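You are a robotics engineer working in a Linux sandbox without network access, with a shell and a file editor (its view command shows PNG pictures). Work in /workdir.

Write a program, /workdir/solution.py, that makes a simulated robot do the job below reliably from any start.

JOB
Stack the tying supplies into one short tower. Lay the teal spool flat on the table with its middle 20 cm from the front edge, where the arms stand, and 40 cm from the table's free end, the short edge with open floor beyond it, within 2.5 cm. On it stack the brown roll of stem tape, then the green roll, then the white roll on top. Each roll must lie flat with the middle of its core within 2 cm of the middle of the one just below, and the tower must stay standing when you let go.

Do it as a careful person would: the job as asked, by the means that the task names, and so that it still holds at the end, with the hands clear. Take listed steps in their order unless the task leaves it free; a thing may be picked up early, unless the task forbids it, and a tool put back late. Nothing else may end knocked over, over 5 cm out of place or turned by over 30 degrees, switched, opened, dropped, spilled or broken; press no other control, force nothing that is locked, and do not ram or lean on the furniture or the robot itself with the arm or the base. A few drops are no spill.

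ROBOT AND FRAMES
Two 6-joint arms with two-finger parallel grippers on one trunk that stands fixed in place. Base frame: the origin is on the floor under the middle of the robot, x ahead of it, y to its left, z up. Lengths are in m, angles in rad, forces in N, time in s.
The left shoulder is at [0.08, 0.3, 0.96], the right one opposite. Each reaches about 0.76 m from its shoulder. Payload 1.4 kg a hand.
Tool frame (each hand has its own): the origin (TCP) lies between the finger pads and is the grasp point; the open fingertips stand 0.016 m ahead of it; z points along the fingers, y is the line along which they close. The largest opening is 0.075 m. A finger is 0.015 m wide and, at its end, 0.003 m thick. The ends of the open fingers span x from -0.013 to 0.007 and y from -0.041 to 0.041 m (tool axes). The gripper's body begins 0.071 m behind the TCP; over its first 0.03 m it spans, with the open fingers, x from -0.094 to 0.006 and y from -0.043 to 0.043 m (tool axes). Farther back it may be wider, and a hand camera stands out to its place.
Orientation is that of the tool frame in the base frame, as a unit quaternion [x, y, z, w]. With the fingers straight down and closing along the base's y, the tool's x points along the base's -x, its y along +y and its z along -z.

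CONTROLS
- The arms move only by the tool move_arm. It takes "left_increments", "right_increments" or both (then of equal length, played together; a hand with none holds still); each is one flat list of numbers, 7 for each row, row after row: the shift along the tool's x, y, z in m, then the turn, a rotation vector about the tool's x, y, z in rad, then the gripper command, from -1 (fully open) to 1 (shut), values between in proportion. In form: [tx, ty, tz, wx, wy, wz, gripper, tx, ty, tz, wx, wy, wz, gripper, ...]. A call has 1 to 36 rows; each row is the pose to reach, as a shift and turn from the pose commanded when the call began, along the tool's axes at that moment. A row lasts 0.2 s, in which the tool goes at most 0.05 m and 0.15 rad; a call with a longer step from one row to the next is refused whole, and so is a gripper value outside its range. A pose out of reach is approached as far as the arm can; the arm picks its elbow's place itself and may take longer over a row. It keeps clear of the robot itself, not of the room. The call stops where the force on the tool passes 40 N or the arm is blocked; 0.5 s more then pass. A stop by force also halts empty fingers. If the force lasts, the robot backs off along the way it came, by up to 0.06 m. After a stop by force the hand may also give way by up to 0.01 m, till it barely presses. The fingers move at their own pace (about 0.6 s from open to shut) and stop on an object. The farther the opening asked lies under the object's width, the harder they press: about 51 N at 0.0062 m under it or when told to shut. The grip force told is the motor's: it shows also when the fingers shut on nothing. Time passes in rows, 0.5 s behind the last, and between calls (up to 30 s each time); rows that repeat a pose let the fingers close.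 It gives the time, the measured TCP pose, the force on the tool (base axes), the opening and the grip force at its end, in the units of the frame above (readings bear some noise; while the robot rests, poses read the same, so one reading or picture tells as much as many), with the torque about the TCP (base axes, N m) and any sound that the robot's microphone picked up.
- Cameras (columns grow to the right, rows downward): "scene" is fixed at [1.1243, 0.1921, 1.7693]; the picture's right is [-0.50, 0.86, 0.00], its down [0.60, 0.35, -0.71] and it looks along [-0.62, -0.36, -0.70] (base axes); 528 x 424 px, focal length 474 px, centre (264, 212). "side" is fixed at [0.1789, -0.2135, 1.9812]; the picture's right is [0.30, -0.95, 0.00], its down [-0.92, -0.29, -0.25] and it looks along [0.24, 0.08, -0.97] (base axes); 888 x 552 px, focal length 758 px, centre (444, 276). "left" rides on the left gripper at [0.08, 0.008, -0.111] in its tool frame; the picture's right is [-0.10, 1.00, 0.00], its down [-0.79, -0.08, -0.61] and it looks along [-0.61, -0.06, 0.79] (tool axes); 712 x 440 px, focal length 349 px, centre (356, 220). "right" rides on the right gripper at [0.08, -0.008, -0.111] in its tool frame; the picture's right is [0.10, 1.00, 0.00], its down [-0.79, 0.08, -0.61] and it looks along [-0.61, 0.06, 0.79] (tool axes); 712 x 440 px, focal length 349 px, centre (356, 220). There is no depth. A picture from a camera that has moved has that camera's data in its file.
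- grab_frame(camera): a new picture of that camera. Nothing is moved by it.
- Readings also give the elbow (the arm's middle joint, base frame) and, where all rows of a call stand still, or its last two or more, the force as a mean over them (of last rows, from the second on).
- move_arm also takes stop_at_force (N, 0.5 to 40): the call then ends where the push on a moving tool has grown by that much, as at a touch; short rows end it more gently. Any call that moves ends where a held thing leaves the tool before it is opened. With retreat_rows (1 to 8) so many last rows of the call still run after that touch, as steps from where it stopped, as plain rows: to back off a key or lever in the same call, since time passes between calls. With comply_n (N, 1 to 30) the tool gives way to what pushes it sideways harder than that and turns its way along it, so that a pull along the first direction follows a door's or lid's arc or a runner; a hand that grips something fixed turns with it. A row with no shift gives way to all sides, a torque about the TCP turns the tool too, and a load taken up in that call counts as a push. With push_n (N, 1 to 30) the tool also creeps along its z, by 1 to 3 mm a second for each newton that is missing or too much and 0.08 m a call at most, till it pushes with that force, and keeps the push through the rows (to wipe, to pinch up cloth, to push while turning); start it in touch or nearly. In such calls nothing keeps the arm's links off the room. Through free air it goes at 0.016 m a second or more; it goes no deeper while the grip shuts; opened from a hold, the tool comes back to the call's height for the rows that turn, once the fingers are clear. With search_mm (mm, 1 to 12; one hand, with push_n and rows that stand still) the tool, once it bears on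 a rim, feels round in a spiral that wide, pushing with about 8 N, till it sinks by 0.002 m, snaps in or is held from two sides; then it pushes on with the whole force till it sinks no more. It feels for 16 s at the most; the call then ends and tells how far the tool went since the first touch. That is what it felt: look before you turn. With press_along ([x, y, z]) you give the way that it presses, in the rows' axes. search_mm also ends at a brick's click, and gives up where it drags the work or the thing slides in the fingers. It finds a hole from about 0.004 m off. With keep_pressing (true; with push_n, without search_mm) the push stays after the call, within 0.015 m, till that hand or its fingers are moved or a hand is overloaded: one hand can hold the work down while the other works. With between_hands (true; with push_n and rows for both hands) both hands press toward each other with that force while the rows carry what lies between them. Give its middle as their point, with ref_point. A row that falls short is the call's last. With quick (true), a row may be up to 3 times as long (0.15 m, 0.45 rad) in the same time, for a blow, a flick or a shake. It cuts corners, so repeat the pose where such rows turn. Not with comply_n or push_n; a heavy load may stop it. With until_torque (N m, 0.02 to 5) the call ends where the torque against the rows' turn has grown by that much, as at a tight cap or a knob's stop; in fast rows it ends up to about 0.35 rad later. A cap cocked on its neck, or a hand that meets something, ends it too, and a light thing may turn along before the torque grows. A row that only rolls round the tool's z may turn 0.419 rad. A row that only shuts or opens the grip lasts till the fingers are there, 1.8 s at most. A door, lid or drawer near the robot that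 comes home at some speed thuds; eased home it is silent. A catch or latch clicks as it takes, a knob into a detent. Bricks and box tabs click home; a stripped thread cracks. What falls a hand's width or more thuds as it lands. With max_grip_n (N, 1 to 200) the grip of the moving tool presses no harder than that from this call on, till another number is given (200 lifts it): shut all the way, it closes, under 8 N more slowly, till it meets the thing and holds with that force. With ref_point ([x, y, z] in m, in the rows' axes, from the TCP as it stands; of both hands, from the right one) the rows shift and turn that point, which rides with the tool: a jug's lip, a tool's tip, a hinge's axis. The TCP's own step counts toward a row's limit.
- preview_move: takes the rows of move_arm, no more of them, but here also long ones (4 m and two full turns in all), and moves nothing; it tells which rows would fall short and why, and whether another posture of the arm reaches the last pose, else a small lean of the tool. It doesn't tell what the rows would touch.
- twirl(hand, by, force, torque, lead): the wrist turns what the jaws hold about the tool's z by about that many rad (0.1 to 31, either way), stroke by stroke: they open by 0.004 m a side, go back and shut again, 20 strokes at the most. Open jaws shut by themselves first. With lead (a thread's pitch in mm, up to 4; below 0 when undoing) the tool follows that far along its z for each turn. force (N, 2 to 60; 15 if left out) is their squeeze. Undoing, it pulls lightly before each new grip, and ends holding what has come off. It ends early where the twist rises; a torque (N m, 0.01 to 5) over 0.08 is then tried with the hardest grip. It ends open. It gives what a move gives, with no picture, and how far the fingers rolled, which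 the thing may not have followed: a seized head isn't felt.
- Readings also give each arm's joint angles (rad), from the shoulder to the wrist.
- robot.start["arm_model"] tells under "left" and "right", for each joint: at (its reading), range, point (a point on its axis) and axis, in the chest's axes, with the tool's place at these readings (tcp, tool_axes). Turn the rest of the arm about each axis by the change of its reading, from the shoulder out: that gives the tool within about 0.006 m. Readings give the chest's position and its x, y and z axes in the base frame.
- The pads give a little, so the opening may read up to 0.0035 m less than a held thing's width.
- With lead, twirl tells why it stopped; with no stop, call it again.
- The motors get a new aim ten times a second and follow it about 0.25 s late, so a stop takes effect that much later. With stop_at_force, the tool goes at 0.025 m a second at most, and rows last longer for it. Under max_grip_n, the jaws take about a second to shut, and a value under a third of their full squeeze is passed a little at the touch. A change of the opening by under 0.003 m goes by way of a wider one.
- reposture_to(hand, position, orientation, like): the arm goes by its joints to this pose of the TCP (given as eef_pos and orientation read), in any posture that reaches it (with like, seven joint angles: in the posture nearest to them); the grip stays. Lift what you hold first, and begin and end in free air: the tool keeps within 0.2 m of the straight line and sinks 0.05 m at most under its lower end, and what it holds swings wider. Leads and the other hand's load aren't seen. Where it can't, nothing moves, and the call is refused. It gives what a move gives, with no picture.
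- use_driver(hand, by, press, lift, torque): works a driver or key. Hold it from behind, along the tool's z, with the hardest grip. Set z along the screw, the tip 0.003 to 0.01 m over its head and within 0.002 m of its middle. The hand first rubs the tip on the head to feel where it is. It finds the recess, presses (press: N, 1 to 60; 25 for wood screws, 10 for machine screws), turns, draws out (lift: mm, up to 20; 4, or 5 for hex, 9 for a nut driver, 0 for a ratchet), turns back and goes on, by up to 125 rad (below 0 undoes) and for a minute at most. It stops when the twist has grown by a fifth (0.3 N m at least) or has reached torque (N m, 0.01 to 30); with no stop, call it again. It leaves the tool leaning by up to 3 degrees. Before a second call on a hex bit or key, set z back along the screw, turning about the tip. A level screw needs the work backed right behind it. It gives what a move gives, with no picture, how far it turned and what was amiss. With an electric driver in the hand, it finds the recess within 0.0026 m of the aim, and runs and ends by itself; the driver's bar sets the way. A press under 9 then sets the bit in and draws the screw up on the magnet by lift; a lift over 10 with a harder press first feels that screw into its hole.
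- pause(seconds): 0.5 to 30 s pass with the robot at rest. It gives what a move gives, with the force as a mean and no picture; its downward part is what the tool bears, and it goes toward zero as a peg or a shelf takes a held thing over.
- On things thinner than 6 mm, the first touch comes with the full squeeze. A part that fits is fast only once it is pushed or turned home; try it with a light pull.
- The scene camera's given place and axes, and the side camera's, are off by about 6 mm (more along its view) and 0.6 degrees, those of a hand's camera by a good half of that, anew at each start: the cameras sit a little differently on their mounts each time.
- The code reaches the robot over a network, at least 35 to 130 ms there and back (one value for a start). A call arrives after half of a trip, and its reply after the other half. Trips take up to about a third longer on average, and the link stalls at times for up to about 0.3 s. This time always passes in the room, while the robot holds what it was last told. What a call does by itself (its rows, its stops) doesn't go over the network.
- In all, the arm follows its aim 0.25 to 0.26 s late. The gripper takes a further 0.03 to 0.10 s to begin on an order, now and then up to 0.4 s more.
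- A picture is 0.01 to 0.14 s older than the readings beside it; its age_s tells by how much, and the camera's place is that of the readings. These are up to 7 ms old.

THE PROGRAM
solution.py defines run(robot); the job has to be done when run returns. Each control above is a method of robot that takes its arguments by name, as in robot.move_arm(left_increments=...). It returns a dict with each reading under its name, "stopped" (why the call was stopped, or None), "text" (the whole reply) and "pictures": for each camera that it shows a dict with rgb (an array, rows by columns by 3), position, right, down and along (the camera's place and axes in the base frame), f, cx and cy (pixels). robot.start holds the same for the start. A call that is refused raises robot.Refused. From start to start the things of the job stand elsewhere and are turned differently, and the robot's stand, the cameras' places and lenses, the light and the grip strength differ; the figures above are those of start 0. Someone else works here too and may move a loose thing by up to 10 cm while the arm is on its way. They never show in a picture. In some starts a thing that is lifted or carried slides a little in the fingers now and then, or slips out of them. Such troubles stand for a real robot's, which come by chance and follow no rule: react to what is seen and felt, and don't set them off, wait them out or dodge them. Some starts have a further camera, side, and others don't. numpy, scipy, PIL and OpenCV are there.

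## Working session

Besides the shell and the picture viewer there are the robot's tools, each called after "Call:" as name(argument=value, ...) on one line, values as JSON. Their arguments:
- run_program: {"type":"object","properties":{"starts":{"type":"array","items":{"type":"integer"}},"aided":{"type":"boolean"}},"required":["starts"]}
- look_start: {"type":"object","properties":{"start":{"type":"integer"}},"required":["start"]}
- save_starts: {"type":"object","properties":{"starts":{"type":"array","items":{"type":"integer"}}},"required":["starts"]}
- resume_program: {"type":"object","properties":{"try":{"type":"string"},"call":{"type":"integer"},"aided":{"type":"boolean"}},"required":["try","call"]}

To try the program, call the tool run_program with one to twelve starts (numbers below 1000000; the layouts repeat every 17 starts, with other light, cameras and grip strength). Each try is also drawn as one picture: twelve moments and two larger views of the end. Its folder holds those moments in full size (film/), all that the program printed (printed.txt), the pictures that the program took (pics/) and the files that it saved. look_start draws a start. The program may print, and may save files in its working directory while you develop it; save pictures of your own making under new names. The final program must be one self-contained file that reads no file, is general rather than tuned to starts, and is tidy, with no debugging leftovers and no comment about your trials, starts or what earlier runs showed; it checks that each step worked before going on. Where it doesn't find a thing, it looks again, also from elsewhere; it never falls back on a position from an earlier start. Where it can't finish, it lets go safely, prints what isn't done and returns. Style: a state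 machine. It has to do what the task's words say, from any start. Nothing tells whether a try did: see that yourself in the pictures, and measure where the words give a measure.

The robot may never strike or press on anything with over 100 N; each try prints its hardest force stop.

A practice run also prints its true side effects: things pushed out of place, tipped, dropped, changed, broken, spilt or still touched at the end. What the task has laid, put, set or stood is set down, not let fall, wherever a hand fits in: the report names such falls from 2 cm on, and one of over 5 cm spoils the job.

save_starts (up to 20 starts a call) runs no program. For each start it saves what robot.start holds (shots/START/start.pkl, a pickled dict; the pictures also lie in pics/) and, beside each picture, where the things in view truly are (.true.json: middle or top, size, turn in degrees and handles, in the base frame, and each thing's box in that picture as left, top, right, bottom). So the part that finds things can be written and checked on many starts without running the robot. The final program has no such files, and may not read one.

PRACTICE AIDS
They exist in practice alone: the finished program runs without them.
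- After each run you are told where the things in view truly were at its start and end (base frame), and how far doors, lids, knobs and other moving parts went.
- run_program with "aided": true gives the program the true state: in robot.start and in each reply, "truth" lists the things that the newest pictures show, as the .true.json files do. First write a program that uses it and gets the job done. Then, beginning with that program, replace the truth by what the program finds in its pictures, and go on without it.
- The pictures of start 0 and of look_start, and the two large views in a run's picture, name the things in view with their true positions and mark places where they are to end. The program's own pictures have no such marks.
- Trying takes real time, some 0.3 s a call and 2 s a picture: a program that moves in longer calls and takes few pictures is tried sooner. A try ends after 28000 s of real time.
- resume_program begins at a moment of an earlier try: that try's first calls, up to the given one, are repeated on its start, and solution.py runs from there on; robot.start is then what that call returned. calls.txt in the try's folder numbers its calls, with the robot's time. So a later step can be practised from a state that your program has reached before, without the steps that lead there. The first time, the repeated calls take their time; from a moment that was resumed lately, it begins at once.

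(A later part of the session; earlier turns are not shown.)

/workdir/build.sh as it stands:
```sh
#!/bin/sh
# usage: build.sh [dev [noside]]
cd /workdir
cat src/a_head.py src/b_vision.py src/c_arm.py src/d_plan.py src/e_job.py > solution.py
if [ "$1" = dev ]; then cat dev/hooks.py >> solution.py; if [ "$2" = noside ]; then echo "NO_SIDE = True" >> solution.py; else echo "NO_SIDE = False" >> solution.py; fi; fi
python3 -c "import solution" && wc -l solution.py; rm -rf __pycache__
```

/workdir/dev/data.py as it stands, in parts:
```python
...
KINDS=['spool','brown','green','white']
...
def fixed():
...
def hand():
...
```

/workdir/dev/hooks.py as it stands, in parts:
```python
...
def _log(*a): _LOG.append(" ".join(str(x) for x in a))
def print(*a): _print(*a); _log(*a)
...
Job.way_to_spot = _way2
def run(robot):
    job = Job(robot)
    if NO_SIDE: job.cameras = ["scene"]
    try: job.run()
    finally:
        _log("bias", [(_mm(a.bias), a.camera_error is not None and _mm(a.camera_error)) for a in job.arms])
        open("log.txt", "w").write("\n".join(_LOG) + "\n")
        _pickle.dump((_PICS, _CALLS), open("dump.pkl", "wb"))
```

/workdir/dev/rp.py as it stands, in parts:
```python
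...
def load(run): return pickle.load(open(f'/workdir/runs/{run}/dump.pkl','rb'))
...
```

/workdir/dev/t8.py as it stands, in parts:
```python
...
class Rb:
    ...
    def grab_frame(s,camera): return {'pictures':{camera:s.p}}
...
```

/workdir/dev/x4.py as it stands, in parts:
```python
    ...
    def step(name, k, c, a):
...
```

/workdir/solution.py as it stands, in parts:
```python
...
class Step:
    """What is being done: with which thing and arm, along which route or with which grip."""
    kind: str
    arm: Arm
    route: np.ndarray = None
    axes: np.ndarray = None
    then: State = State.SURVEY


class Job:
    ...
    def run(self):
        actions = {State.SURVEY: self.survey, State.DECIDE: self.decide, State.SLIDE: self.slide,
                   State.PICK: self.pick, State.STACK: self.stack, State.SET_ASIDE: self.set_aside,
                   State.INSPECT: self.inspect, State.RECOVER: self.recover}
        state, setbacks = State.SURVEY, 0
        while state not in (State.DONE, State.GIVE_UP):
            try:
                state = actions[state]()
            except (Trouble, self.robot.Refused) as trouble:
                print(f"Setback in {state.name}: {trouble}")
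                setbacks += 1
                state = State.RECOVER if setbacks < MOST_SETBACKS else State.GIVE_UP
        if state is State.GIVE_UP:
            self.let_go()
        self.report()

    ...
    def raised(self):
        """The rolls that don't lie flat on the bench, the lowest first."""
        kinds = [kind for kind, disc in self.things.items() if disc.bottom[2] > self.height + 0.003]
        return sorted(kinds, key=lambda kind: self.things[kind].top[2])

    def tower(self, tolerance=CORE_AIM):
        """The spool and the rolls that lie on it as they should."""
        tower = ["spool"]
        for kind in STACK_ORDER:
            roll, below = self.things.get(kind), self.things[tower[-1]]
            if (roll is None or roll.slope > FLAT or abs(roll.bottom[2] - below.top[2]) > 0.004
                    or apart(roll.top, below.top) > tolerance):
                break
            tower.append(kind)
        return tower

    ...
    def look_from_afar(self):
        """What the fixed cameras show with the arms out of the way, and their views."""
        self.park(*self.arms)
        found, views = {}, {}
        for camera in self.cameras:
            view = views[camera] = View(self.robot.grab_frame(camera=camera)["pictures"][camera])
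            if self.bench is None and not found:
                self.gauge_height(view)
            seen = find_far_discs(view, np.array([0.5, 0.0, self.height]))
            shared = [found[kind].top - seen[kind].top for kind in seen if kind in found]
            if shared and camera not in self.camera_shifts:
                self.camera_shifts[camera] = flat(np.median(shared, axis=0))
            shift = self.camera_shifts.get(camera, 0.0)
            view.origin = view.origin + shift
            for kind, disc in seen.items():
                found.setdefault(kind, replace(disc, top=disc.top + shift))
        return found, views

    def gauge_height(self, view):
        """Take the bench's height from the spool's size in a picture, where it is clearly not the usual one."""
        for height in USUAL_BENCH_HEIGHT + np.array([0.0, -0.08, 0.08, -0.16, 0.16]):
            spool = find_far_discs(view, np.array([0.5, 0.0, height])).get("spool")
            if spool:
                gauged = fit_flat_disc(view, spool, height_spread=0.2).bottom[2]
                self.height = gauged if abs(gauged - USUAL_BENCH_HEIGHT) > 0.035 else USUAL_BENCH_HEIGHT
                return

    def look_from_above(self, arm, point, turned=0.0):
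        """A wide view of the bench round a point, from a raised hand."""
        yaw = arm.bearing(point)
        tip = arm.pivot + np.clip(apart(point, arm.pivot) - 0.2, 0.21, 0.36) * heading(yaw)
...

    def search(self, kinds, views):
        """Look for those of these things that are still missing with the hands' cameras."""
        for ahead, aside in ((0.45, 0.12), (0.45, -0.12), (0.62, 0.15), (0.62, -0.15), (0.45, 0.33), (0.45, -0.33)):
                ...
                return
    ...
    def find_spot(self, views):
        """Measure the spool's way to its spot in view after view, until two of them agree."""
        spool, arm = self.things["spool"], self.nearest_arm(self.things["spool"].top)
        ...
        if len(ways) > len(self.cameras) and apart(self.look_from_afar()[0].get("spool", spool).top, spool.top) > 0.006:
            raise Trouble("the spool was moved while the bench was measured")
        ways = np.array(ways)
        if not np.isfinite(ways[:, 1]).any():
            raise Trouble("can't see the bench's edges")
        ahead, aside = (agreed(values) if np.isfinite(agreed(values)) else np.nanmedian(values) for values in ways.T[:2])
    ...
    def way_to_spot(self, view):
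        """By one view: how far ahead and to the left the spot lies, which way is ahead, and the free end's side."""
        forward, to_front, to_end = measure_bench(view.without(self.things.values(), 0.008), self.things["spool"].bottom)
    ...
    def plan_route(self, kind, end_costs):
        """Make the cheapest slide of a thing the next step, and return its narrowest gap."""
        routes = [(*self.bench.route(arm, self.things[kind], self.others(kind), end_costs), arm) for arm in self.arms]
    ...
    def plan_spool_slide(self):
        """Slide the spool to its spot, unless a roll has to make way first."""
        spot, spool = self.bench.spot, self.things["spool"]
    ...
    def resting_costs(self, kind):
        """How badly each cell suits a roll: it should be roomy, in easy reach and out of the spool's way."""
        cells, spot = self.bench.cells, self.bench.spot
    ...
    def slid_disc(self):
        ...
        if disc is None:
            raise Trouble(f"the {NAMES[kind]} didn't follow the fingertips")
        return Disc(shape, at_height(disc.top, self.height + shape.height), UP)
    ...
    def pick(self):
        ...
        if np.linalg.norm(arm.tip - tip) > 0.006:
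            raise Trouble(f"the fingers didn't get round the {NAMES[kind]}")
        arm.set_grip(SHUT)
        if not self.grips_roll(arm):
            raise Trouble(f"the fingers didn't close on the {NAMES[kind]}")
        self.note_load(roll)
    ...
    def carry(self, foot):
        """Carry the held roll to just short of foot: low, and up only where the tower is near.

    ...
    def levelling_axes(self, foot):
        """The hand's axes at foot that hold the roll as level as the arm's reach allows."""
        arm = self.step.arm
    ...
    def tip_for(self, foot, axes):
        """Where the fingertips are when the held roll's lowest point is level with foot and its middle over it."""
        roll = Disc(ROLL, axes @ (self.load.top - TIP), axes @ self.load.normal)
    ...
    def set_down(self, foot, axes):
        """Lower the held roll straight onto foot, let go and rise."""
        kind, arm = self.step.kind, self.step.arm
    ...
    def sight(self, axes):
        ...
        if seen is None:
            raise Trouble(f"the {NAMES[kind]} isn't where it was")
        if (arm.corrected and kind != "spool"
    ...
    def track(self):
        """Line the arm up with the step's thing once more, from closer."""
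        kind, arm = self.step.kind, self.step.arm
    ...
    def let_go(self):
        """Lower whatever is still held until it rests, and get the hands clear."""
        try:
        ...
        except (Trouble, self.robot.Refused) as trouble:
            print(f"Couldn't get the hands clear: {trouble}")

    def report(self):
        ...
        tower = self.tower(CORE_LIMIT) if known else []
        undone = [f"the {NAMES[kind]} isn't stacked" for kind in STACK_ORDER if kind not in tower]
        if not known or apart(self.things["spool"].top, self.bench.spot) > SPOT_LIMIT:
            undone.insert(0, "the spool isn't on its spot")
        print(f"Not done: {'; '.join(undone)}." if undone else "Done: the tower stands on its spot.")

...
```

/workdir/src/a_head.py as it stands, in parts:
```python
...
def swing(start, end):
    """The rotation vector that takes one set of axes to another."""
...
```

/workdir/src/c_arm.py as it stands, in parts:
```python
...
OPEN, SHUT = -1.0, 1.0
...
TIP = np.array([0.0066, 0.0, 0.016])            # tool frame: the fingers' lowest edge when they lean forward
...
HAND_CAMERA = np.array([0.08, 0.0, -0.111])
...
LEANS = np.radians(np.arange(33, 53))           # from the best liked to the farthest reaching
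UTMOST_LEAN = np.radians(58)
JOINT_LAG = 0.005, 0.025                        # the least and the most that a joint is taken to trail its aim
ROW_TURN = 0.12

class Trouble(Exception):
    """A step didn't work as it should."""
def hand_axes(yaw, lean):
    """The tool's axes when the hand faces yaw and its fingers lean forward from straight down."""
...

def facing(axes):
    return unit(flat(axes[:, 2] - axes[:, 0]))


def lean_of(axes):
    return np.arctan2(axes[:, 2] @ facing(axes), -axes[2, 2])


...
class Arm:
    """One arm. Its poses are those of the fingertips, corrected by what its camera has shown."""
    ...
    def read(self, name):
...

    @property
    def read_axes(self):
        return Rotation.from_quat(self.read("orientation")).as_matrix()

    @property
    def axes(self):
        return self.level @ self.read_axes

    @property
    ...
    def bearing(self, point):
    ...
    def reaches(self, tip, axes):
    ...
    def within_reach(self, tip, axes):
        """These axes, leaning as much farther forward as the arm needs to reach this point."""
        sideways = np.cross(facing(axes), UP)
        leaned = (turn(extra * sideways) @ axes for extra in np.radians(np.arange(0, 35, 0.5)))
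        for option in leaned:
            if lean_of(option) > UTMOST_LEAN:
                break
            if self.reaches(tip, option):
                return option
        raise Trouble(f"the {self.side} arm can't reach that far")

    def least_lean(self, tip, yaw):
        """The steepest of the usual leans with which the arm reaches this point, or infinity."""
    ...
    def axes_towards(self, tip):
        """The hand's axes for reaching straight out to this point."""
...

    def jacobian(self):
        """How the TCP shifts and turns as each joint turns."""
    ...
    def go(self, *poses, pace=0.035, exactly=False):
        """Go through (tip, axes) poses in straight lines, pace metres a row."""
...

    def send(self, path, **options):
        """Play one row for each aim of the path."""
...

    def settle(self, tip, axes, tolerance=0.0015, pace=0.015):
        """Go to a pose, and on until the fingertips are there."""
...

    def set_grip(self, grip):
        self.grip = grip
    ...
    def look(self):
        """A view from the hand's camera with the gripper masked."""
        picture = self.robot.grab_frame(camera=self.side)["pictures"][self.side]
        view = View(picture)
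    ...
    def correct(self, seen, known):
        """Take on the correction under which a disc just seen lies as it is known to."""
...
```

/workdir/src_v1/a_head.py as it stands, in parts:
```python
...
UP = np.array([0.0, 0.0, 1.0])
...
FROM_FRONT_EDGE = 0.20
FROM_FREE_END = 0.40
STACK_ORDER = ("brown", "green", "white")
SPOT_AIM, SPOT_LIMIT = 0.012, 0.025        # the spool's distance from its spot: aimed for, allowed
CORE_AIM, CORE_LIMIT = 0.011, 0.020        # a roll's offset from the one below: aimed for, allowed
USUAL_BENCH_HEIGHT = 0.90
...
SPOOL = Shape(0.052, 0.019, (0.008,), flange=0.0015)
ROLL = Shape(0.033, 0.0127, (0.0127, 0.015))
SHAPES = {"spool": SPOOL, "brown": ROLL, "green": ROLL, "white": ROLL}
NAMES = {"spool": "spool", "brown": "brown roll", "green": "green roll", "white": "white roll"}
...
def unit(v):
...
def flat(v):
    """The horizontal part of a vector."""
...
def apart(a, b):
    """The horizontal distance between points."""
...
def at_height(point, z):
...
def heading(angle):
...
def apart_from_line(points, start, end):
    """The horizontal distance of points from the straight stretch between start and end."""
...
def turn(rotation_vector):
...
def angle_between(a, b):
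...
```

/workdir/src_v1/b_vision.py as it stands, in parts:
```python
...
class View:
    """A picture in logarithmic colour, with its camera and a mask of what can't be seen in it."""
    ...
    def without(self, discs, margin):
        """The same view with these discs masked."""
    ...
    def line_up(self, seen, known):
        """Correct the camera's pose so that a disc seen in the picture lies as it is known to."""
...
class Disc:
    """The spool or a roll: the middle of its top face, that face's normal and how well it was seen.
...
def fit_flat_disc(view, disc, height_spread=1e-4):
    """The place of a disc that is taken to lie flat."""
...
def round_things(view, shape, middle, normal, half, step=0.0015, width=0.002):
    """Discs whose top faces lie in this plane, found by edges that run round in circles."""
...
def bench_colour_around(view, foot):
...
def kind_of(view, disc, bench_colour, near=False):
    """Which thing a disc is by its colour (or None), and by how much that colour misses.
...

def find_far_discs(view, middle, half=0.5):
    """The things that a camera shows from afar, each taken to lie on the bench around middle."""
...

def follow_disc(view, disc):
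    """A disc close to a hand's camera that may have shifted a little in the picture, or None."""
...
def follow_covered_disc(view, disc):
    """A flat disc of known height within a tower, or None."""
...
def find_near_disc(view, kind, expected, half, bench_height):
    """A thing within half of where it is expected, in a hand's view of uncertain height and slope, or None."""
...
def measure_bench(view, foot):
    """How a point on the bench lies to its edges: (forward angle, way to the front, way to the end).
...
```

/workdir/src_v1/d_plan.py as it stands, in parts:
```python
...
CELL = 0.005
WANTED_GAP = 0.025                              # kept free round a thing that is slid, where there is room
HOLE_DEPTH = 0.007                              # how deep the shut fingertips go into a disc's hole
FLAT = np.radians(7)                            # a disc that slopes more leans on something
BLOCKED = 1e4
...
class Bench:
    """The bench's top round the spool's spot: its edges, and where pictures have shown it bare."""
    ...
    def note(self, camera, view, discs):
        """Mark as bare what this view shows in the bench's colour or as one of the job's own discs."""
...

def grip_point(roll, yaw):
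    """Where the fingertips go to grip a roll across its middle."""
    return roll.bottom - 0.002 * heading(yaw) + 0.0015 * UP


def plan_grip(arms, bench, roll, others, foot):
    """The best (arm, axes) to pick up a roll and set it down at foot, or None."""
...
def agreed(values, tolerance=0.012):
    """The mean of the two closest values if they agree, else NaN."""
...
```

```bash
cd /workdir && cat > dev/t12.py <<'EOF'
import sys; sys.path.insert(0,'/workdir/dev')
from rp import *
from data import *
pics=[p for p in fixed()]
for run in ('007_start102','007_start103','007_start108'):
    for j,p in enumerate(load(run)[0]):
        if p['rgb'].shape[:2]!=(440,712): pics.append(p|{'id':f'{run}_{j}','T':None})
print(len(pics))
rows=[]
for p in pics:
    v=View(p)
    for shape in (SPOOL,ROLL):
        for rough in round_things(v,shape,np.array([0.5,0,0.9+shape.height]),UP,0.5):
            d=fit_flat_disc(v,rough); kind,miss=kind_of(v,d,bench_colour_around(v,d.bottom))
            if not kind: continue
            true=None if p['T'] is None or kind not in p['T'] else apart(d.top,p['T'][kind]['centre'])<0.03
            rows.append((p['id'],v.colour.shape[1],kind,rough.quality,d.quality,miss,true,d.top[0],d.top[1]))
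pickle.dump(rows,open('/tmp/far.pkl','wb'))
for k in KINDS:
  for w in sorted({r[1] for r in rows}):
    R=np.array([r[3:6] for r in rows if r[2]==k and r[6] and r[1]==w])
    if len(R): print(k,w,len(R),'rough',np.percentile(R[:,0],[0,5,50]).round(2),'fit',np.percentile(R[:,1],[0,5,50]).round(2),'miss',np.percentile(R[:,2],[50,95,100]).round(1))
reach=lambda r:min(np.hypot(r[7]-.06,r[8]-s) for s in(.3,-.3))<0.7 and r[7]>0.28
print('false in reach'); 
for r in sorted([r for r in rows if r[6] is not None and not r[6] and reach(r)],key=lambda r:-(min(r[3],r[4])-0.1*r[5]))[:14]: print(r[0],r[2],np.round(r[3:6],2),np.round(r[7:],2))
print('false out of reach'); 
for r in sorted([r for r in rows if r[6] is not None and not r[6] and not reach(r)],key=lambda r:-(min(r[3],r[4])-0.1*r[5]))[:4]: print(r[0],r[2],np.round(r[3:6],2),np.round(r[7:],2))
EOF
python3 dev/t12.py
```

```text
198
spool 528 67 rough [0.38 0.41 0.95] fit [0.26 0.32 0.75] miss [1.5 3.9 4.3]
spool 888 51 rough [0.44 0.46 1.05] fit [0.24 0.3  0.88] miss [2.1 3.5 3.6]
brown 528 78 rough [0.25 0.26 0.77] fit [0.39 0.48 0.8 ] miss [0.9 2.4 3.8]
brown 888 66 rough [0.25 0.26 0.81] fit [0.32 0.38 0.78] miss [0.9 1.6 2. ]
green 528 57 rough [0.26 0.27 0.82] fit [0.41 0.46 0.79] miss [1.2 3.6 3.8]
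green 888 46 rough [0.29 0.84 0.93] fit [0.38 0.68 0.91] miss [1.2 1.9 3.7]
white 528 56 rough [0.26 0.61 0.92] fit [0.41 0.55 0.72] miss [0.7 1.4 3.8]
white 888 45 rough [0.86 0.89 0.96] fit [0.57 0.64 0.69] miss [0.5 0.9 1. ]
false in reach
s13scene brown [0.84 0.62 0.49] [0.47 0.  ]
7_12sceneend brown [0.37 0.43 1.31] [ 0.69 -0.26]
s7scene brown [0.36 0.49 1.28] [ 0.69 -0.26]
s32side brown [0.37 0.53 1.48] [0.33 0.43]
s27side brown [0.34 0.57 1.15] [0.35 0.32]
7_1scenepark brown [0.36 0.46 1.34] [ 0.69 -0.26]
s48side brown [0.34 0.51 1.21] [0.44 0.47]
s15scene brown [0.31 0.56 0.99] [ 0.32 -0.18]
15_0sidepark green [0.33 0.38 1.33] [ 0.72 -0.24]
s3scene brown [0.35 0.36 1.54] [ 0.53 -0.13]
3_13sceneend brown [0.34 0.38 1.53] [ 0.53 -0.13]
s15scene brown [0.38 0.71 1.89] [0.4  0.23]
3_1scenepark brown [0.34 0.38 1.58] [ 0.53 -0.13]
s15side green [0.32 0.39 1.43] [ 0.72 -0.24]
false out of reach
s22side spool [1.03 0.89 3.88] [ 0.77 -0.19]
s18side spool [1.09 0.93 4.42] [ 0.82 -0.15]
s45side spool [1.08 0.85 4.  ] [ 0.76 -0.1 ]
s7side spool [1.09 0.89 4.49] [ 0.81 -0.15]
```

```bash
cd /workdir && python3 - <<'EOF'
import pickle,numpy as np
rows=pickle.load(open('/tmp/far.pkl','rb'))
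best={}
for r in rows:
    if r[6] and r[3]>best.get((r[0],r[2]),(0,0,0,0))[3]: best[r[0],r[2]]=r
for r in sorted(best.values(),key=lambda r:min(r[3],r[4]+0.1))[:12]: print(r[0],r[2],np.round(r[3:6],2))
print('miss')
for r in sorted(best.values(),key=lambda r:-r[5])[:8]: print(r[0],r[2],np.round(r[3:6],2))
print('towers')
for r in rows:
    if r[6] is None and r[3]>0.45 and r[0][9:12]=='103' and int(r[0].split('_')[-1])>45 and r[7]<0.7: print(r[0],r[1],r[2],np.round(r[3:6],2),np.round(r[7:],3))
EOF
```

```text
7_12sceneend spool [0.61 0.79 3.35]
7_1scenepark spool [0.61 0.79 3.37]
s3scene white [0.93 0.54 0.47]
3_1scenepark white [0.93 0.55 0.12]
s1scene spool [0.92 0.55 0.99]
7_12sceneend brown [0.66 0.78 2.08]
7_1scenepark brown [0.66 0.77 2.18]
3_13sceneend white [0.93 0.56 0.13]
s16side white [0.96 0.57 0.38]
s7scene spool [0.68 0.79 3.7 ]
s7scene green [0.69 0.81 3.85]
s19scene spool [0.84 0.59 0.54]
miss
s7scene green [0.69 0.81 3.85]
s7scene spool [0.68 0.79 3.7 ]
7_12sceneend green [0.71 0.78 3.68]
7_1scenepark green [0.71 0.78 3.54]
7_1scenepark spool [0.61 0.79 3.37]
7_12sceneend spool [0.61 0.79 3.35]
s3scene green [0.74 0.79 2.77]
s45side spool [1.07 0.85 2.57]
towers
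007_start103_48 888 spool [0.97 0.8  2.33] [ 0.552 -0.049]
007_start103_48 888 white [0.94 0.63 0.39] [ 0.514 -0.157]
007_start103_48 888 green [0.93 0.75 1.28] [ 0.564 -0.042]
007_start103_49 528 spool [0.9  0.79 1.55] [ 0.561 -0.052]
007_start103_49 528 white [0.91 0.71 0.69] [ 0.524 -0.163]
007_start103_49 528 green [0.9  0.78 1.33] [ 0.571 -0.074]
007_start103_56 888 spool [0.93 0.71 2.06] [ 0.553 -0.049]
007_start103_56 888 white [0.82 0.41 0.56] [ 0.572 -0.037]
007_start103_57 528 spool [0.5  0.41 3.74] [ 0.554 -0.074]
007_start103_57 528 spool [0.7  0.6  1.34] [ 0.561 -0.051]
007_start103_57 528 white [0.89 0.48 1.22] [ 0.576 -0.082]
```

```bash
cd /workdir && python3 - <<'EOF'
def sub(path, old, new, count=1):
    s=open(path).read(); assert old in s, (path, old); open(path,'w').write(s.replace(old,new) if count==0 else s.replace(old,new,count))
def cut(path, a, b, new):
    s=open(path).read(); i=s.index(a); j=s.index(b,i) if b else len(s); open(path,'w').write(s[:i]+new+s[j:])
A,B,C,D,E=[f'src/{n}.py' for n in('a_head','b_vision','c_arm','d_plan','e_job')]
sub(A,"CORE_AIM, CORE_LIMIT = 0.011, 0.020","CORE_AIM, CORE_LIMIT = 0.013, 0.020")
sub(A,"SPOT_AIM, SPOT_LIMIT = 0.012, 0.025","SPOT_AIM, SPOT_LIMIT = 0.010, 0.025")
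cut(B,"def find_far_discs(","def follow_disc(",'''def far_sightings(view, bench_height):
    """(merit, kind, disc) for all that looks like one of the things from afar, taken to lie on the bench."""
    sightings = []
    for shape in (SPOOL, ROLL):
        for rough in round_things(view, shape, np.array([0.5, 0.0, bench_height + shape.height]), UP, 0.5):
            if rough.quality > 0.5:
                disc = fit_flat_disc(view, rough)
                kind, miss = kind_of(view, disc, bench_colour_around(view, disc.bottom))
                if kind and disc.quality > 0.35:
                    sightings.append((min(disc.quality, rough.quality) - 0.1 * miss, kind, disc))
    return sightings


''')
cut(C,"    def jacobian(self","    def send(self",'''    def go(self, *poses, pace=0.035):
        """Aim at (tip, axes) poses one after another, in straight lines, pace metres a row."""
        path = [(self.aim, self.aim_axes)]
        for tip, axes in poses:
            axes, (start, start_axes) = self.within_reach(tip, axes), path[-1]
            way, turning = tip - axes @ TIP - self.bias - start, swing(start_axes, self.level.T @ axes)
            count = int(max(np.linalg.norm(way) / pace, np.linalg.norm(turning) / ROW_TURN)) + 1
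            path += [(start + way * share, turn(turning * share) @ start_axes)
                     for share in np.arange(1, count + 1) / count]
        for first in range(1, len(path), 36):
            self.send(path[first:first + 36])

''')
cut(C,"    def settle(self","    def set_grip(",'''    def nudge(self, shift, pace=0.005):
        """Shift the aim, keeping the lead that it has over the soft joints."""
        axes = self.level @ self.aim_axes
        self.go((self.aim + self.bias + axes @ TIP + shift, axes), pace=pace)

    def near(self, tip, tolerance):
        """Whether the fingertips are at this point; their height is harder to hit and counts less."""
        return np.linalg.norm((tip - self.tip) * (1.0, 1.0, 0.7)) < tolerance

    def close_in(self, tip, tolerance=0.0018):
        """Take up what the joints' friction has left of the way to a point."""
        for _ in range(4):
            if self.near(tip, tolerance):
                return
            if not self.near(tip, 0.02):
                raise Trouble(f"the {self.side} hand is held up")
            self.nudge(0.7 * (tip - self.tip))

    def settle(self, tip, axes, tolerance=0.0018, pace=0.015):
        self.go((tip, axes), pace=pace)
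        self.close_in(tip, tolerance)

''')
sub(C,'''JOINT_LAG = 0.005, 0.025                        # the least and the most that a joint is taken to trail its aim
''','''NEAREST_RAY = np.radians(11)                    # how far ahead of the fingers' line the hand's camera starts to see
''')
sub(C,'''        leaned = (turn(extra * sideways) @ axes for extra in np.radians(np.arange(0, 35, 0.5)))
        for option in leaned:
            if lean_of(option) > UTMOST_LEAN:
                break
            if self.reaches(tip, option):
                return option
''','''        for extra in np.arange(0.0, UTMOST_LEAN - lean_of(axes), 0.005):
            leaned = turn(extra * sideways) @ axes
            if self.reaches(tip, leaned):
                return leaned
''')
sub(C,'''def facing(axes):
    return unit(flat(axes[:, 2] - axes[:, 0]))
''','''def facing(axes):
    return unit(flat(axes[:, 2] - axes[:, 0]))


def yaw_of(axes):
    return np.arctan2(*facing(axes)[1::-1])
''')
sub(C,'''    @property
    def opening(self):
        return float(self.read("opening"))
''','''    @property
    def opening(self):
        return float(self.read("opening"))

    @property
    def holds(self):
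        return self.grip == SHUT and self.opening > 0.008
''')
sub(D,'''def grip_point(roll, yaw):
    """Where the fingertips go to grip a roll across its middle."""
    return roll.bottom - 0.002 * heading(yaw) + 0.0015 * UP
''','''def stand_off(disc, height, axes):
    """How far short of a disc's middle fingertips at this height must stay for their camera to see all of it."""
    camera = axes @ (HAND_CAMERA - TIP)
    unseen = (height + camera[2] - disc.bottom[2]) * np.tan(lean_of(axes) + NEAREST_RAY)
    return unseen + disc.shape.radius - apart(camera, 0)


def grip_point(roll, yaw, bench):
    """Where the fingertips go to grip a roll across its middle, and nothing that it lies on."""
    on_bench = roll.bottom[2] < bench.spot[2] + 0.003
    return roll.bottom - 0.002 * heading(yaw) + (0.0018 if on_bench else 0.0035) * UP
''')
sub(D,"grip_point(roll, yaw)\n            lean","grip_point(roll, yaw, bench)\n            lean")
sub(D,'''HOLE_DEPTH = 0.007                              # how deep the shut fingertips go into a disc's hole
''','')
EOF
cat > src/e_job.py <<'EOF'


# ---------------------------------------------------------------- the job

MOST_SETBACKS = 15
MOST_DECISIONS = 35
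FARTHEST = 0.70                                 # from an arm's pivot: no thing of the job lies beyond
TRAVEL_HEIGHT = 0.10                            # of the fingertips over the bench
CARRY_GAP = 0.013                               # between a carried roll and what it passes over
PRESS = 0.013                                   # an aim so far under the fingertips keeps them in a hole


class State(Enum):
    SURVEY = auto()                             # find the things from afar
    DECIDE = auto()                             # choose the next step from how the things lie
    SLIDE = auto()                              # slide a disc with the fingertips in its hole
    PICK = auto()                               # grip a roll
    STACK = auto()                              # set the held roll on the tower
    SET_ASIDE = auto()                          # set the held roll on a bare part of the bench
    INSPECT = auto()                            # measure the tower from near
    RECOVER = auto()                            # get the hand clear after a setback
    DONE = auto()
    GIVE_UP = auto()


@dataclass
class Step:
    """What is being done: with which thing and arm, along which route or with which grip."""
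    kind: str
    arm: Arm
    route: np.ndarray = None
    axes: np.ndarray = None
    then: State = State.SURVEY


class Job:
    def __init__(self, robot):
        self.robot = robot
        self.arms = [Arm(robot, side) for side in ("left", "right")]
        self.cameras = [camera for camera in ("side", "scene") if camera in robot.start["pictures"]]
        self.camera_shifts = {}                 # bring the fixed cameras into line with the first one
        self.height = USUAL_BENCH_HEIGHT
        self.bench = None
        self.things = {}                        # the discs by kind, as last seen
        self.misses = dict.fromkeys(SHAPES, 0)  # how often in a row a hand didn't find each where it was seen
        self.step = None
        self.load = None                        # the held roll in the tool frame
        self.setbacks = self.spool_slides = self.decisions = 0

    def run(self):
        actions = {State.SURVEY: self.survey, State.DECIDE: self.decide, State.SLIDE: self.slide,
                   State.PICK: self.pick, State.STACK: self.stack, State.SET_ASIDE: self.set_aside,
                   State.INSPECT: self.inspect, State.RECOVER: self.recover}
        state = State.SURVEY
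        while state not in (State.DONE, State.GIVE_UP):
            try:
                state = actions[state]()
            except (Trouble, self.robot.Refused) as trouble:
                print(f"Setback in {state.name}: {trouble}")
                self.setbacks += 1
                state = State.RECOVER if self.setbacks < MOST_SETBACKS else State.GIVE_UP
        if state is State.GIVE_UP:
            self.let_go()
        self.report()

    # ------------------------------------------------------------ what is known

    def others(self, kind):
        return [disc for other, disc in self.things.items() if other != kind]

    def raised(self):
        """The rolls that don't lie flat on the bench, the lowest first."""
        kinds = [kind for kind, disc in self.things.items()
                 if disc.bottom[2] > self.height + 0.003 or disc.slope > FLAT]
        return sorted(kinds, key=lambda kind: self.things[kind].top[2])

    def tower(self, tolerance=CORE_AIM):
        """The spool and the rolls that lie on it as they should."""
        tower = ["spool"]
        for kind in STACK_ORDER:
            roll, below = self.things.get(kind), self.things[tower[-1]]
            if (roll is None or roll.slope > FLAT or abs(roll.bottom[2] - below.top[2]) > 0.004
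                    or apart(roll.top, below.top) > tolerance):
                break
            tower.append(kind)
        return tower

    def summit(self):
        return max(disc.top[2] for disc in self.things.values())

    def seated(self, disc):
        """A disc that lies nearly flat, put exactly on the nearest level that there is to lie on."""
        if disc.shape == SPOOL:
            return Disc(SPOOL, at_height(disc.top, self.height + SPOOL.height), UP)
        if disc.slope > FLAT:
            return disc
        over_spool = "spool" in self.things and apart(disc.top, self.things["spool"].top) < SPOOL.radius + 0.01
        levels = self.height + over_spool * SPOOL.height + ROLL.height * np.arange(3)
        return Disc(ROLL, at_height(disc.top, levels[np.abs(levels - disc.bottom[2]).argmin()] + ROLL.height), UP)

    def held(self):
        arm = self.step.arm
        return Disc(ROLL, arm.centre + arm.axes @ self.load.top, arm.axes @ self.load.normal)

    def note_load(self, roll):
        arm = self.step.arm
        self.load = Disc(ROLL, arm.axes.T @ (roll.top - arm.centre), arm.axes.T @ roll.normal)

    def missed(self, kind):
        self.misses[kind] += 1
        return Trouble(f"the {NAMES[kind]} isn't where it was")

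    # ------------------------------------------------------------ SURVEY

    def survey(self):
        """Bring the things' places up to date. What is hidden is remembered, until a hand has missed it."""
        found, views = self.look_from_afar()
        for kind in self.raised() if self.misses["spool"] else ():
            del self.things[kind]
        for kind, count in self.misses.items():
            if count:
                self.things.pop(kind, None)
            if count % 3 == 2:
                found.pop(kind, None)
        if "spool" in found:
            for kind in self.raised():
                self.things[kind].top = self.things[kind].top + found["spool"].top - self.things["spool"].top
            self.things["spool"] = found.pop("spool")
        self.search(["spool"], views)
        spool = self.things["spool"]
        self.things.update({kind: roll for kind, roll in found.items()
                            if apart(roll.top, spool.top) > SPOOL.radius + ROLL.radius - 0.008})
        if self.bench is None:
            self.find_spot(views)
        elif len(self.things) < len(SHAPES):
            self.read_tower(self.nearest_arm(spool.top))
        self.search(STACK_ORDER, views)
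        for camera, view in views.items():
            self.bench.note(camera, view, self.things.values())
        return State.DECIDE

    def look_from_afar(self):
        """What the fixed cameras show with the arms out of the way, and their views."""
        self.park(*self.arms)
        found, views = {}, {}
        for camera in self.cameras:
            view = views[camera] = View(self.robot.grab_frame(camera=camera)["pictures"][camera])
            if self.bench is None and not found:
                self.gauge_height(view)
            view.origin = view.origin + self.camera_shifts.get(camera, 0.0)
            seen = self.likeliest(view, self.height)
            shared = [found[kind].top - seen[kind].top for kind in seen if kind in found]
            if shared and camera not in self.camera_shifts:
                self.camera_shifts[camera] = flat(np.median(shared, axis=0))
                view.origin = view.origin + self.camera_shifts[camera]
                seen = self.likeliest(view, self.height)
            found = seen | found
        return found, views

    def likeliest(self, view, height):
        """Of each kind the best sighting within reach; one where the thing was last is preferred."""
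        def merit(sighting):
            value, kind, disc = sighting
            return value + 0.3 * (kind in self.things and apart(disc.top, self.things[kind].top) < 0.015)

        return {kind: disc for _, kind, disc in sorted(far_sightings(view, height), key=merit)
                if apart(disc.top, self.nearest_arm(disc.top).pivot) < FARTHEST}

    def gauge_height(self, view):
        """Take the bench's height from the spool's size in a picture, where it is clearly not the usual one."""
        for height in USUAL_BENCH_HEIGHT + np.array([0.0, -0.08, 0.08, -0.16, 0.16]):
            seen = self.likeliest(view, height)
            if "spool" in seen and len(seen) > 1:
                gauged = fit_flat_disc(view, seen["spool"], height_spread=0.2).bottom[2]
                self.height = gauged if abs(gauged - USUAL_BENCH_HEIGHT) > 0.035 else USUAL_BENCH_HEIGHT
                return

    def look_from_above(self, arm, point, turned=0.0):
        """A wide view of the bench round a point, from a raised hand."""
        yaw = arm.bearing(point)
        tip = arm.pivot + np.clip(apart(point, arm.pivot) - 0.2, 0.21, 0.36) * heading(yaw)
        self.make_way(arm)
        self.rise(arm)
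        arm.go((at_height(tip, self.height + 0.18), hand_axes(yaw + turned, np.radians(22))))
        return arm.look()

    def search(self, kinds, views):
        """Look for those of these things that are still missing with the hands' cameras."""
        for ahead, aside in ((0.45, 0.12), (0.45, -0.12), (0.62, 0.15), (0.62, -0.15), (0.45, 0.33), (0.45, -0.33)):
            missing = [kind for kind in kinds if kind not in self.things]
            if not missing:
                return
            point = np.array([ahead, aside, self.height])
            arm = self.nearest_arm(point)
            view = views[arm.side] = self.look_from_above(arm, point)
            for kind in missing:
                expected = Disc(SHAPES[kind], point + SHAPES[kind].height * UP, UP, covered=kind == "spool")
                disc = find_near_disc(view, kind, expected, 0.22, self.height)
                if disc:
                    self.things[kind] = Disc(disc.shape, at_height(disc.top, expected.top[2]), UP)
        missing = [NAMES[kind] for kind in kinds if kind not in self.things]
        if missing:
            raise Trouble(f"can't find the {' or the '.join(missing)}")

    def find_spot(self, views):
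        """Measure the spool's way to its spot in view after view, until two of them agree."""
        spool, arm = self.things["spool"], self.nearest_arm(self.things["spool"].top)
        ways = [self.way_to_spot(views[camera]) for camera in self.cameras]
        for turned in np.radians((0, 25, -25)):
            if len(ways) > 1 and np.isfinite([agreed(values) for values in np.array(ways).T[:2]]).all():
                break
            view = self.look_from_above(arm, spool.top, turned)
            seen = find_near_disc(view, "spool", spool, 0.07, self.height)
            if seen:
                view.line_up(seen, spool)
                views[arm.side] = view
                ways.append(self.way_to_spot(view))
        if len(ways) > len(self.cameras) and apart(self.look_from_afar()[0].get("spool", spool).top, spool.top) > 0.006:
            raise Trouble("the spool was moved while the bench was measured")
        ways = np.array(ways)
        if not np.isfinite(ways[:, 1]).any():
            raise Trouble("can't see the bench's edges")
        ahead, aside = (np.nan_to_num(agreed(values), nan=np.nanmedian(values)) for values in ways.T[:2])
        forward = ways[np.nanargmin(np.abs(ways[:, 0] - ahead)), 2]
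        spot = spool.bottom + ahead * heading(forward) + aside * heading(forward + np.pi / 2)
        self.bench = Bench(spot, forward, ways[np.nanargmin(np.abs(ways[:, 1] - aside)), 3])

    def way_to_spot(self, view):
        """By one view: how far ahead and to the left the spot lies, which way is ahead, and the free end's side."""
        bare = view.without(self.things.values(), 0.008)
        forward, to_front, to_end = measure_bench(bare, self.things["spool"].bottom)
        return FROM_FRONT_EDGE - to_front, to_end - np.sign(to_end) * FROM_FREE_END, forward, np.sign(to_end)

    # ------------------------------------------------------------ DECIDE

    def decide(self):
        self.decisions += 1
        if self.decisions > MOST_DECISIONS:
            return State.GIVE_UP
        settled = self.raised() or self.spool_slides >= 3
        on_spot = apart(self.things["spool"].top, self.bench.spot) < (SPOT_LIMIT - 0.007 if settled else SPOT_AIM)
        tower = self.tower() if on_spot else ["spool"]
        due = STACK_ORDER[len(tower) - 1:][:1] if on_spot else ()
        strays = [kind for kind in self.raised() if kind not in tower]
        if strays and self.things[strays[-1]].slope > FLAT:
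            return self.plan_slide_aside(strays[-1])
        if strays and tuple(strays) != due:
            return self.plan_pick(strays[-1], self.resting_place(strays[-1]), State.SET_ASIDE)
        if not on_spot:
            return self.plan_spool_slide()
        if due:
            return self.plan_pick(due[0], self.things[tower[-1]].top, State.STACK)
        self.park(*self.arms)
        return State.DONE

    def plan_pick(self, kind, foot, then):
        grip = plan_grip(self.arms, self.bench, self.things[kind], self.others(kind), foot)
        if grip is None:
            return self.plan_slide_aside(kind)
        self.step = Step(kind, grip[0], axes=grip[1], then=then)
        return State.PICK

    def plan_route(self, kind, end_costs):
        """Make the cheapest slide of a thing the next step, and return its narrowest gap."""
        routes = [(*self.bench.route(arm, self.things[kind], self.others(kind), end_costs), arm) for arm in self.arms]
        cost, route, gap, arm = min(routes, key=lambda option: option[0])
        self.step = Step(kind, arm, route=route)
        return gap if np.isfinite(cost) else -np.inf

    def plan_spool_slide(self):
        """Slide the spool to its spot, unless a roll has to make way first."""
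        spot, spool = self.bench.spot, self.things["spool"]
        gap = self.plan_route("spool", 100 * apart(self.bench.cells, spot) / CELL)
        gaps = {kind: apart_from_line(self.things[kind].top, spool.top, spot) - SPOOL.radius - ROLL.radius
                for kind in STACK_ORDER}
        nearest = min(gaps, key=gaps.get)
        if gaps[nearest] < 0.008 and (gap < 0.005 or apart(self.step.route[-1], spot) > CELL):
            return self.plan_slide_aside(nearest)
        return State.SLIDE if np.isfinite(gap) else State.GIVE_UP

    def plan_slide_aside(self, kind):
        return State.SLIDE if np.isfinite(self.plan_route(kind, self.resting_costs(kind))) else State.GIVE_UP

    def resting_costs(self, kind):
        """How badly each cell suits a roll: it should be roomy, in easy reach and out of the spool's way."""
        cells, spot = self.bench.cells, self.bench.spot
        gaps = np.minimum(*self.bench.gaps(ROLL, self.others(kind)))
        gaps = np.minimum(gaps, apart_from_line(cells, self.things["spool"].top, spot) - SPOOL.radius - ROLL.radius)
        stretch = apart(cells, self.nearest_arm(spot).pivot)
        lacks = (0.03 - gaps, stretch - 0.57, 0.3 - stretch, 0.03 - apart(cells, self.things[kind].top))
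        return 200 * np.maximum(lacks, 0).sum(axis=0) / CELL

    def resting_place(self, kind):
        costs = self.resting_costs(kind) + apart(self.bench.cells, self.things[kind].top) / CELL
        return self.bench.cells.reshape(-1, 3)[costs.argmin()]

    # ------------------------------------------------------------ SLIDE

    def slide(self):
        kind, arm, route = self.step.kind, self.step.arm, self.step.route
        top = self.things[kind].top
        axes = arm.axes_towards(top + 0.01 * UP)
        if not self.sight(axes):
            return State.DECIDE
        arm.set_grip(SHUT)
        over_hole = top - 0.002 * facing(axes) + 0.01 * UP
        arm.settle(over_hole, axes, tolerance=0.003)
        self.track()
        arm.close_in(over_hole)
        self.track()
        level = max(top[2] - 0.006 - PRESS, self.height)
        arm.nudge((level - arm.tip[2]) * UP)

        points = np.vstack([ndimage.uniform_filter1d(route, 3, axis=0, mode="nearest")[1:-1], route[-1]])
        for leg in np.array_split(points, len(points) // 6 + 1):
            level = max(arm.tip[2] - PRESS, self.height)
            arm.go(*[(at_height(point, level), arm.axes_towards(point + 0.017 * UP)) for point in leg], pace=0.012)
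            self.check_slid_disc()
        for _ in range(4):
            if apart(self.things[kind].top, route[-1]) > 0.003:
                arm.nudge(flat(route[-1] - self.things[kind].top))
                self.check_slid_disc()
        arm.go((at_height(arm.tip, level), arm.axes), (arm.tip + 0.03 * UP - 0.005 * facing(arm.axes), arm.axes),
               pace=0.008)
        arm.set_grip(OPEN)
        self.spool_slides += kind == "spool"
        return State.SURVEY

    def check_slid_disc(self):
        """See that the fingertips are still in the disc's hole, and where the disc has got to."""
        kind, arm = self.step.kind, self.step.arm
        last = self.things[kind]
        disc = self.find_again(arm.look(), replace(last, top=at_height(arm.tip, last.top[2])))
        if disc is None or apart(disc.top, arm.tip) > disc.shape.core_radii[0] + 0.005:
            self.misses[kind] += 1
            raise Trouble(f"the {NAMES[kind]} didn't follow the fingertips")
        self.things[kind] = self.seated(disc)

    # ------------------------------------------------------------ PICK, STACK and SET_ASIDE

    def pick(self):
        kind, arm, axes = self.step.kind, self.step.arm, self.step.axes
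        if not self.sight(axes):
            return State.DECIDE
        roll = self.things[kind]
        tip = grip_point(roll, yaw_of(axes), self.bench)
        arm.settle(tip - 0.02 * facing(axes) + 0.02 * UP, axes, tolerance=0.003)
        self.track()
        arm.nudge(tip - arm.tip, pace=0.008)
        for _ in range(3):
            arm.close_in(tip)
            self.track()
            if arm.near(tip, 0.0028):
                break
        if not arm.near(tip, 0.005):
            raise Trouble(f"the fingers didn't get round the {NAMES[kind]}")
        arm.set_grip(SHUT)
        if not -0.006 < arm.opening - 2 * ROLL.radius < 0.003:
            raise Trouble(f"the fingers didn't close on the {NAMES[kind]}")
        self.note_load(roll)
        return self.step.then

    def stack(self):
        kind, arm = self.step.kind, self.step.arm
        below = self.things[("spool", *STACK_ORDER)[STACK_ORDER.index(kind)]]
        self.carry(below.top)
        view, spool = arm.look(), replace(self.things["spool"], covered=True)
        if not self.check_load(view):
            raise Trouble(f"can't see how the {NAMES[kind]} sits in the fingers")
        seen = find_near_disc(view.without([self.held()], 0.002), "spool", spool, 0.04, self.height)
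        if seen is None or abs(seen.top[2] - spool.top[2]) > 0.012:
            raise self.missed("spool")
        self.misses["spool"] = 0
        arm.correct(seen, spool)
        self.set_down(below.top)
        return State.INSPECT

    def set_aside(self):
        foot = self.resting_place(self.step.kind)
        self.carry(foot)
        self.check_load(self.step.arm.look())
        self.set_down(foot)
        return State.SURVEY

    def carry(self, foot):
        """Carry the held roll to just short of foot: low, and up only where the tower is near."""
        kind, arm = self.step.kind, self.step.arm
        spool, start = self.things["spool"], self.held().bottom
        tall = [disc for disc in self.others(kind) if disc.top[2] > spool.top[2] + 0.003]
        low = max(spool.top[2] + CARRY_GAP, start[2] + 0.008)
        high = max([low] + [disc.top[2] + CARRY_GAP for disc in tall])
        arm.settle(self.tip_for(at_height(start, low), arm.axes), arm.axes, tolerance=0.004)

        axes, start_axes = self.levelling_axes(foot), arm.axes
        end = foot - max(0.03, stand_off(spool, high, axes)) * facing(axes)
        for share in np.linspace(0, 1, 41):
            gate, gate_axes = start + share * (end - start), turn(share * swing(start_axes, axes)) @ start_axes
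            camera = gate + gate_axes @ (HAND_CAMERA - TIP)
            if any(apart_from_line(disc.top, gate, camera) < 0.11 for disc in (*tall, spool)):
                break
        arm.go((self.tip_for(at_height(gate, low), gate_axes), gate_axes), pace=0.025)
        self.check_load(arm.look())
        arm.settle(self.tip_for(at_height(gate, high), gate_axes), gate_axes, tolerance=0.003)
        axes = self.levelling_axes(foot)
        arm.settle(self.tip_for(at_height(end, high), axes), axes, tolerance=0.005, pace=0.02)

    def levelling_axes(self, foot):
        """The hand's axes at foot that hold the roll as level as the arm's reach allows."""
        arm = self.step.arm
        lean = np.clip(np.arctan2(-self.load.normal[0], -self.load.normal[2]), np.radians(20), LEANS[-1])
        return arm.within_reach(foot + 0.008 * UP, hand_axes(arm.bearing(foot), lean))

    def tip_for(self, foot, axes):
        """Where the fingertips are when the held roll's lowest point is level with foot and its middle over it."""
        roll = Disc(ROLL, axes @ (self.load.top - TIP), axes @ self.load.normal)
        return foot - roll.bottom + ROLL.radius * np.sin(roll.slope) * UP

    def check_load(self, view):
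        """Take on how the roll sits in the fingers now. Returns whether the view shows that."""
        if not self.step.arm.holds:
            raise Trouble(f"the {NAMES[self.step.kind]} has slipped out")
        roll = self.find_again(view, self.held())
        if roll:
            self.note_load(roll)
        return roll is not None

    def set_down(self, foot):
        """Lower the held roll straight onto foot, let go and rise."""
        kind, arm = self.step.kind, self.step.arm
        axes = self.levelling_axes(foot)
        tip = self.tip_for(foot, axes)
        arm.settle(tip + 0.011 * UP, axes, tolerance=0.0022)
        for _ in range(3):
            if arm.tip[2] > tip[2] + 0.0008:
                arm.nudge((tip[2] - 0.002 - arm.tip[2]) * UP)
        self.things[kind] = Disc(ROLL, at_height(self.held().top, foot[2] + ROLL.height), UP)
        self.load = None
        arm.set_grip(OPEN)
        arm.go((arm.tip + 0.03 * UP - 0.01 * facing(axes), axes), pace=0.01)

    # ------------------------------------------------------------ INSPECT

    def inspect(self):
        self.read_tower(self.step.arm)
        return State.SURVEY

    def read_tower(self, arm):
        """Measure from near how the rolls lie on the spool, from the top down; forget what isn't there."""
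        spool = replace(self.things["spool"], covered=True)
        loose = [kind for kind in self.things if kind not in self.raised()]
        guesses = {kind: self.things.get(kind, Disc(ROLL, spool.top + level * ROLL.height * UP, UP))
                   for level, kind in enumerate(STACK_ORDER, 1) if kind not in loose}
        self.hover(arm, spool, arm.bearing(spool.top), max(guess.top[2] for guess in guesses.values()))
        view = arm.look()
        seen = find_near_disc(view, "spool", spool, 0.06, self.height)
        if seen is None:
            raise self.missed("spool")
        self.misses["spool"] = 0
        view.line_up(seen, spool)
        self.things = {kind: self.things[kind] for kind in loose}
        for kind, guess in reversed(guesses.items()):
            if any(apart(disc.top, guess.top) < 0.06 and disc.top[2] > guess.top[2] + 0.006
                   for disc in self.things.values()):
                roll = replace(follow_covered_disc(view, guess) or guess, covered=False)
            else:
                lower = (replace(guess, top=at_height(guess.top, height))
                         for height in np.arange(guess.top[2], self.height + 0.01, -ROLL.height))
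                roll = next(filter(None, (find_near_disc(view, kind, disc, 0.09, self.height) for disc in lower)), None)
            if roll:
                self.things[kind], self.misses[kind] = self.seated(roll), 0
                view = view.without([roll], 0.001)

    # ------------------------------------------------------------ moving and looking with the hands

    def nearest_arm(self, point):
        return min(self.arms, key=lambda arm: apart(arm.pivot, point))

    def rise(self, arm):
        climb = self.height + TRAVEL_HEIGHT - arm.tip[2]
        if climb > 0.02:
            first = min(climb, 0.03)
            back = heading(arm.bearing(arm.tip)) * (1.0 if apart(arm.tip, arm.pivot) > 0.4 else 0.2)
            arm.go((arm.tip + first * (UP - 0.3 * back), arm.axes), (arm.tip + climb * (UP - 0.6 * back), arm.axes),
                   pace=0.025)

    def park(self, *arms):
        for arm in arms:
            yaw = arm.outward * np.radians(40)
            tip = at_height(arm.pivot + 0.27 * heading(yaw), self.height + TRAVEL_HEIGHT + 0.015)
            if np.linalg.norm(arm.tip - tip) > 0.06:
                self.rise(arm)
                arm.go((tip, hand_axes(yaw, np.radians(30))), pace=0.045)

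    def make_way(self, arm):
        self.park(*(other for other in self.arms if other is not arm))

    def hover(self, arm, disc, yaw, summit=0.0):
        """Bring the hand to where its camera has a good look at a disc; after a setback, to another height."""
        height = max(disc.top[2] + 0.012, self.summit(), summit) + 0.035 + 0.01 * (self.setbacks % 3)
        for back in np.arange(0.04, 0.2, 0.005):
            tip = at_height(disc.top - back * heading(yaw), height)
            axes = hand_axes(yaw, min(arm.least_lean(tip, yaw), LEANS[-1]))
            if arm.reaches(tip, axes) and back > stand_off(disc, height, axes):
                break
        if apart(arm.tip, tip) > 0.1:
            self.make_way(arm)
            self.rise(arm)
            arm.go((at_height(tip - 0.04 * heading(yaw), max(self.height + TRAVEL_HEIGHT, height)), axes), pace=0.045)
        arm.go((tip, axes), pace=0.025)

    def sight(self, axes):
        """Hover by the step's thing and line the arm up with it. Returns False if it lies otherwise than thought."""
        kind, arm = self.step.kind, self.step.arm
        known = self.things[kind]
        self.hover(arm, known, yaw_of(axes))
        seen = find_near_disc(arm.look(), kind, known, 0.055, self.height)
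        if seen is None or (apart(seen.top, known.top) > 0.03 and not self.misses[kind]):
            raise self.missed(kind)
        self.misses[kind] = 0
        leeway = 1.0 if arm.corrected else 1.5
        if angle_between(seen.normal, known.normal) > leeway * FLAT or abs(seen.top[2] - known.top[2]) > leeway * 0.009:
            lying = self.seated(seen)
            if abs(lying.top[2] - known.top[2]) > 0.002 or lying.slope > FLAT:
                self.things[kind] = lying
                return False
        arm.correct(seen, known)
        for other in self.arms:
            if not other.corrected:
                other.bias = flat(arm.bias)
        return True

    def track(self):
        """Line the arm up with the step's thing once more, from closer."""
        kind, arm = self.step.kind, self.step.arm
        seen = follow_disc(arm.look(), self.things[kind])
        if seen is None:
            raise self.missed(kind)
        arm.correct(seen, self.things[kind])

    def find_again(self, view, expected):
        return follow_disc(view, expected) or find_near_disc(view, self.step.kind, expected, 0.03, self.height)

    # ------------------------------------------------------------ RECOVER and the end

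    def recover(self):
        """Set down a roll that is still held; else get the hands open and up."""
        if self.load and self.step.arm.holds:
            return State.SET_ASIDE
        if self.load:
            self.things.pop(self.step.kind, None)
            self.load = None
        for arm in self.arms:
            if arm.holds:
                arm.set_grip(OPEN)
            self.rise(arm)
            if arm.grip == SHUT:
                arm.set_grip(OPEN)
        return State.SURVEY

    def let_go(self):
        """Lower whatever is still held until it rests, and get the hands clear."""
        try:
            if self.load and self.step.arm.holds:
                bottom = self.held().bottom
                under = [disc.top[2] for disc in self.others(self.step.kind)
                         if apart(disc.top, bottom) < disc.shape.radius + ROLL.radius]
                self.set_down(at_height(bottom, max([self.height] + under)))
            self.recover()
            self.park(*self.arms)
        except (Trouble, self.robot.Refused) as trouble:
            print(f"Couldn't get the hands clear: {trouble}")

    def report(self):
        known = self.bench is not None and "spool" in self.things
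        tower = self.tower(CORE_LIMIT) if known else []
        undone = [f"the {NAMES[kind]} isn't stacked" for kind in STACK_ORDER if kind not in tower]
        if not known or apart(self.things["spool"].top, self.bench.spot) > SPOT_LIMIT:
            undone.insert(0, "the spool isn't on its spot")
        print(f"Not done: {'; '.join(undone)}." if undone else "Done: the tower stands on its spot.")


def run(robot):
    Job(robot).run()
EOF
python3 - <<'EOF'
p='/workdir/dev/hooks.py'; s=open(p).read()
s=s.replace('''def run(robot):
    job = Job(robot)
''','''def _verdict(job):
    r = job.robot.grab_frame(camera="scene"); T = r.get("truth")
    if T: _log("truth", [(t["name"], t.get("centre", t.get("top"))) for t in T if t["name"] in ("trim spool", "stem tape", "bouquet table")])
def run(robot):
    job = Job(robot)
''')
s=s.replace("    try: job.run()\n","    try: job.run(); _verdict(job)\n")
open(p,'w').write(s)
EOF
./build.sh dev; awk 'length>120' src/*.py
```

```text
1429 solution.py
```

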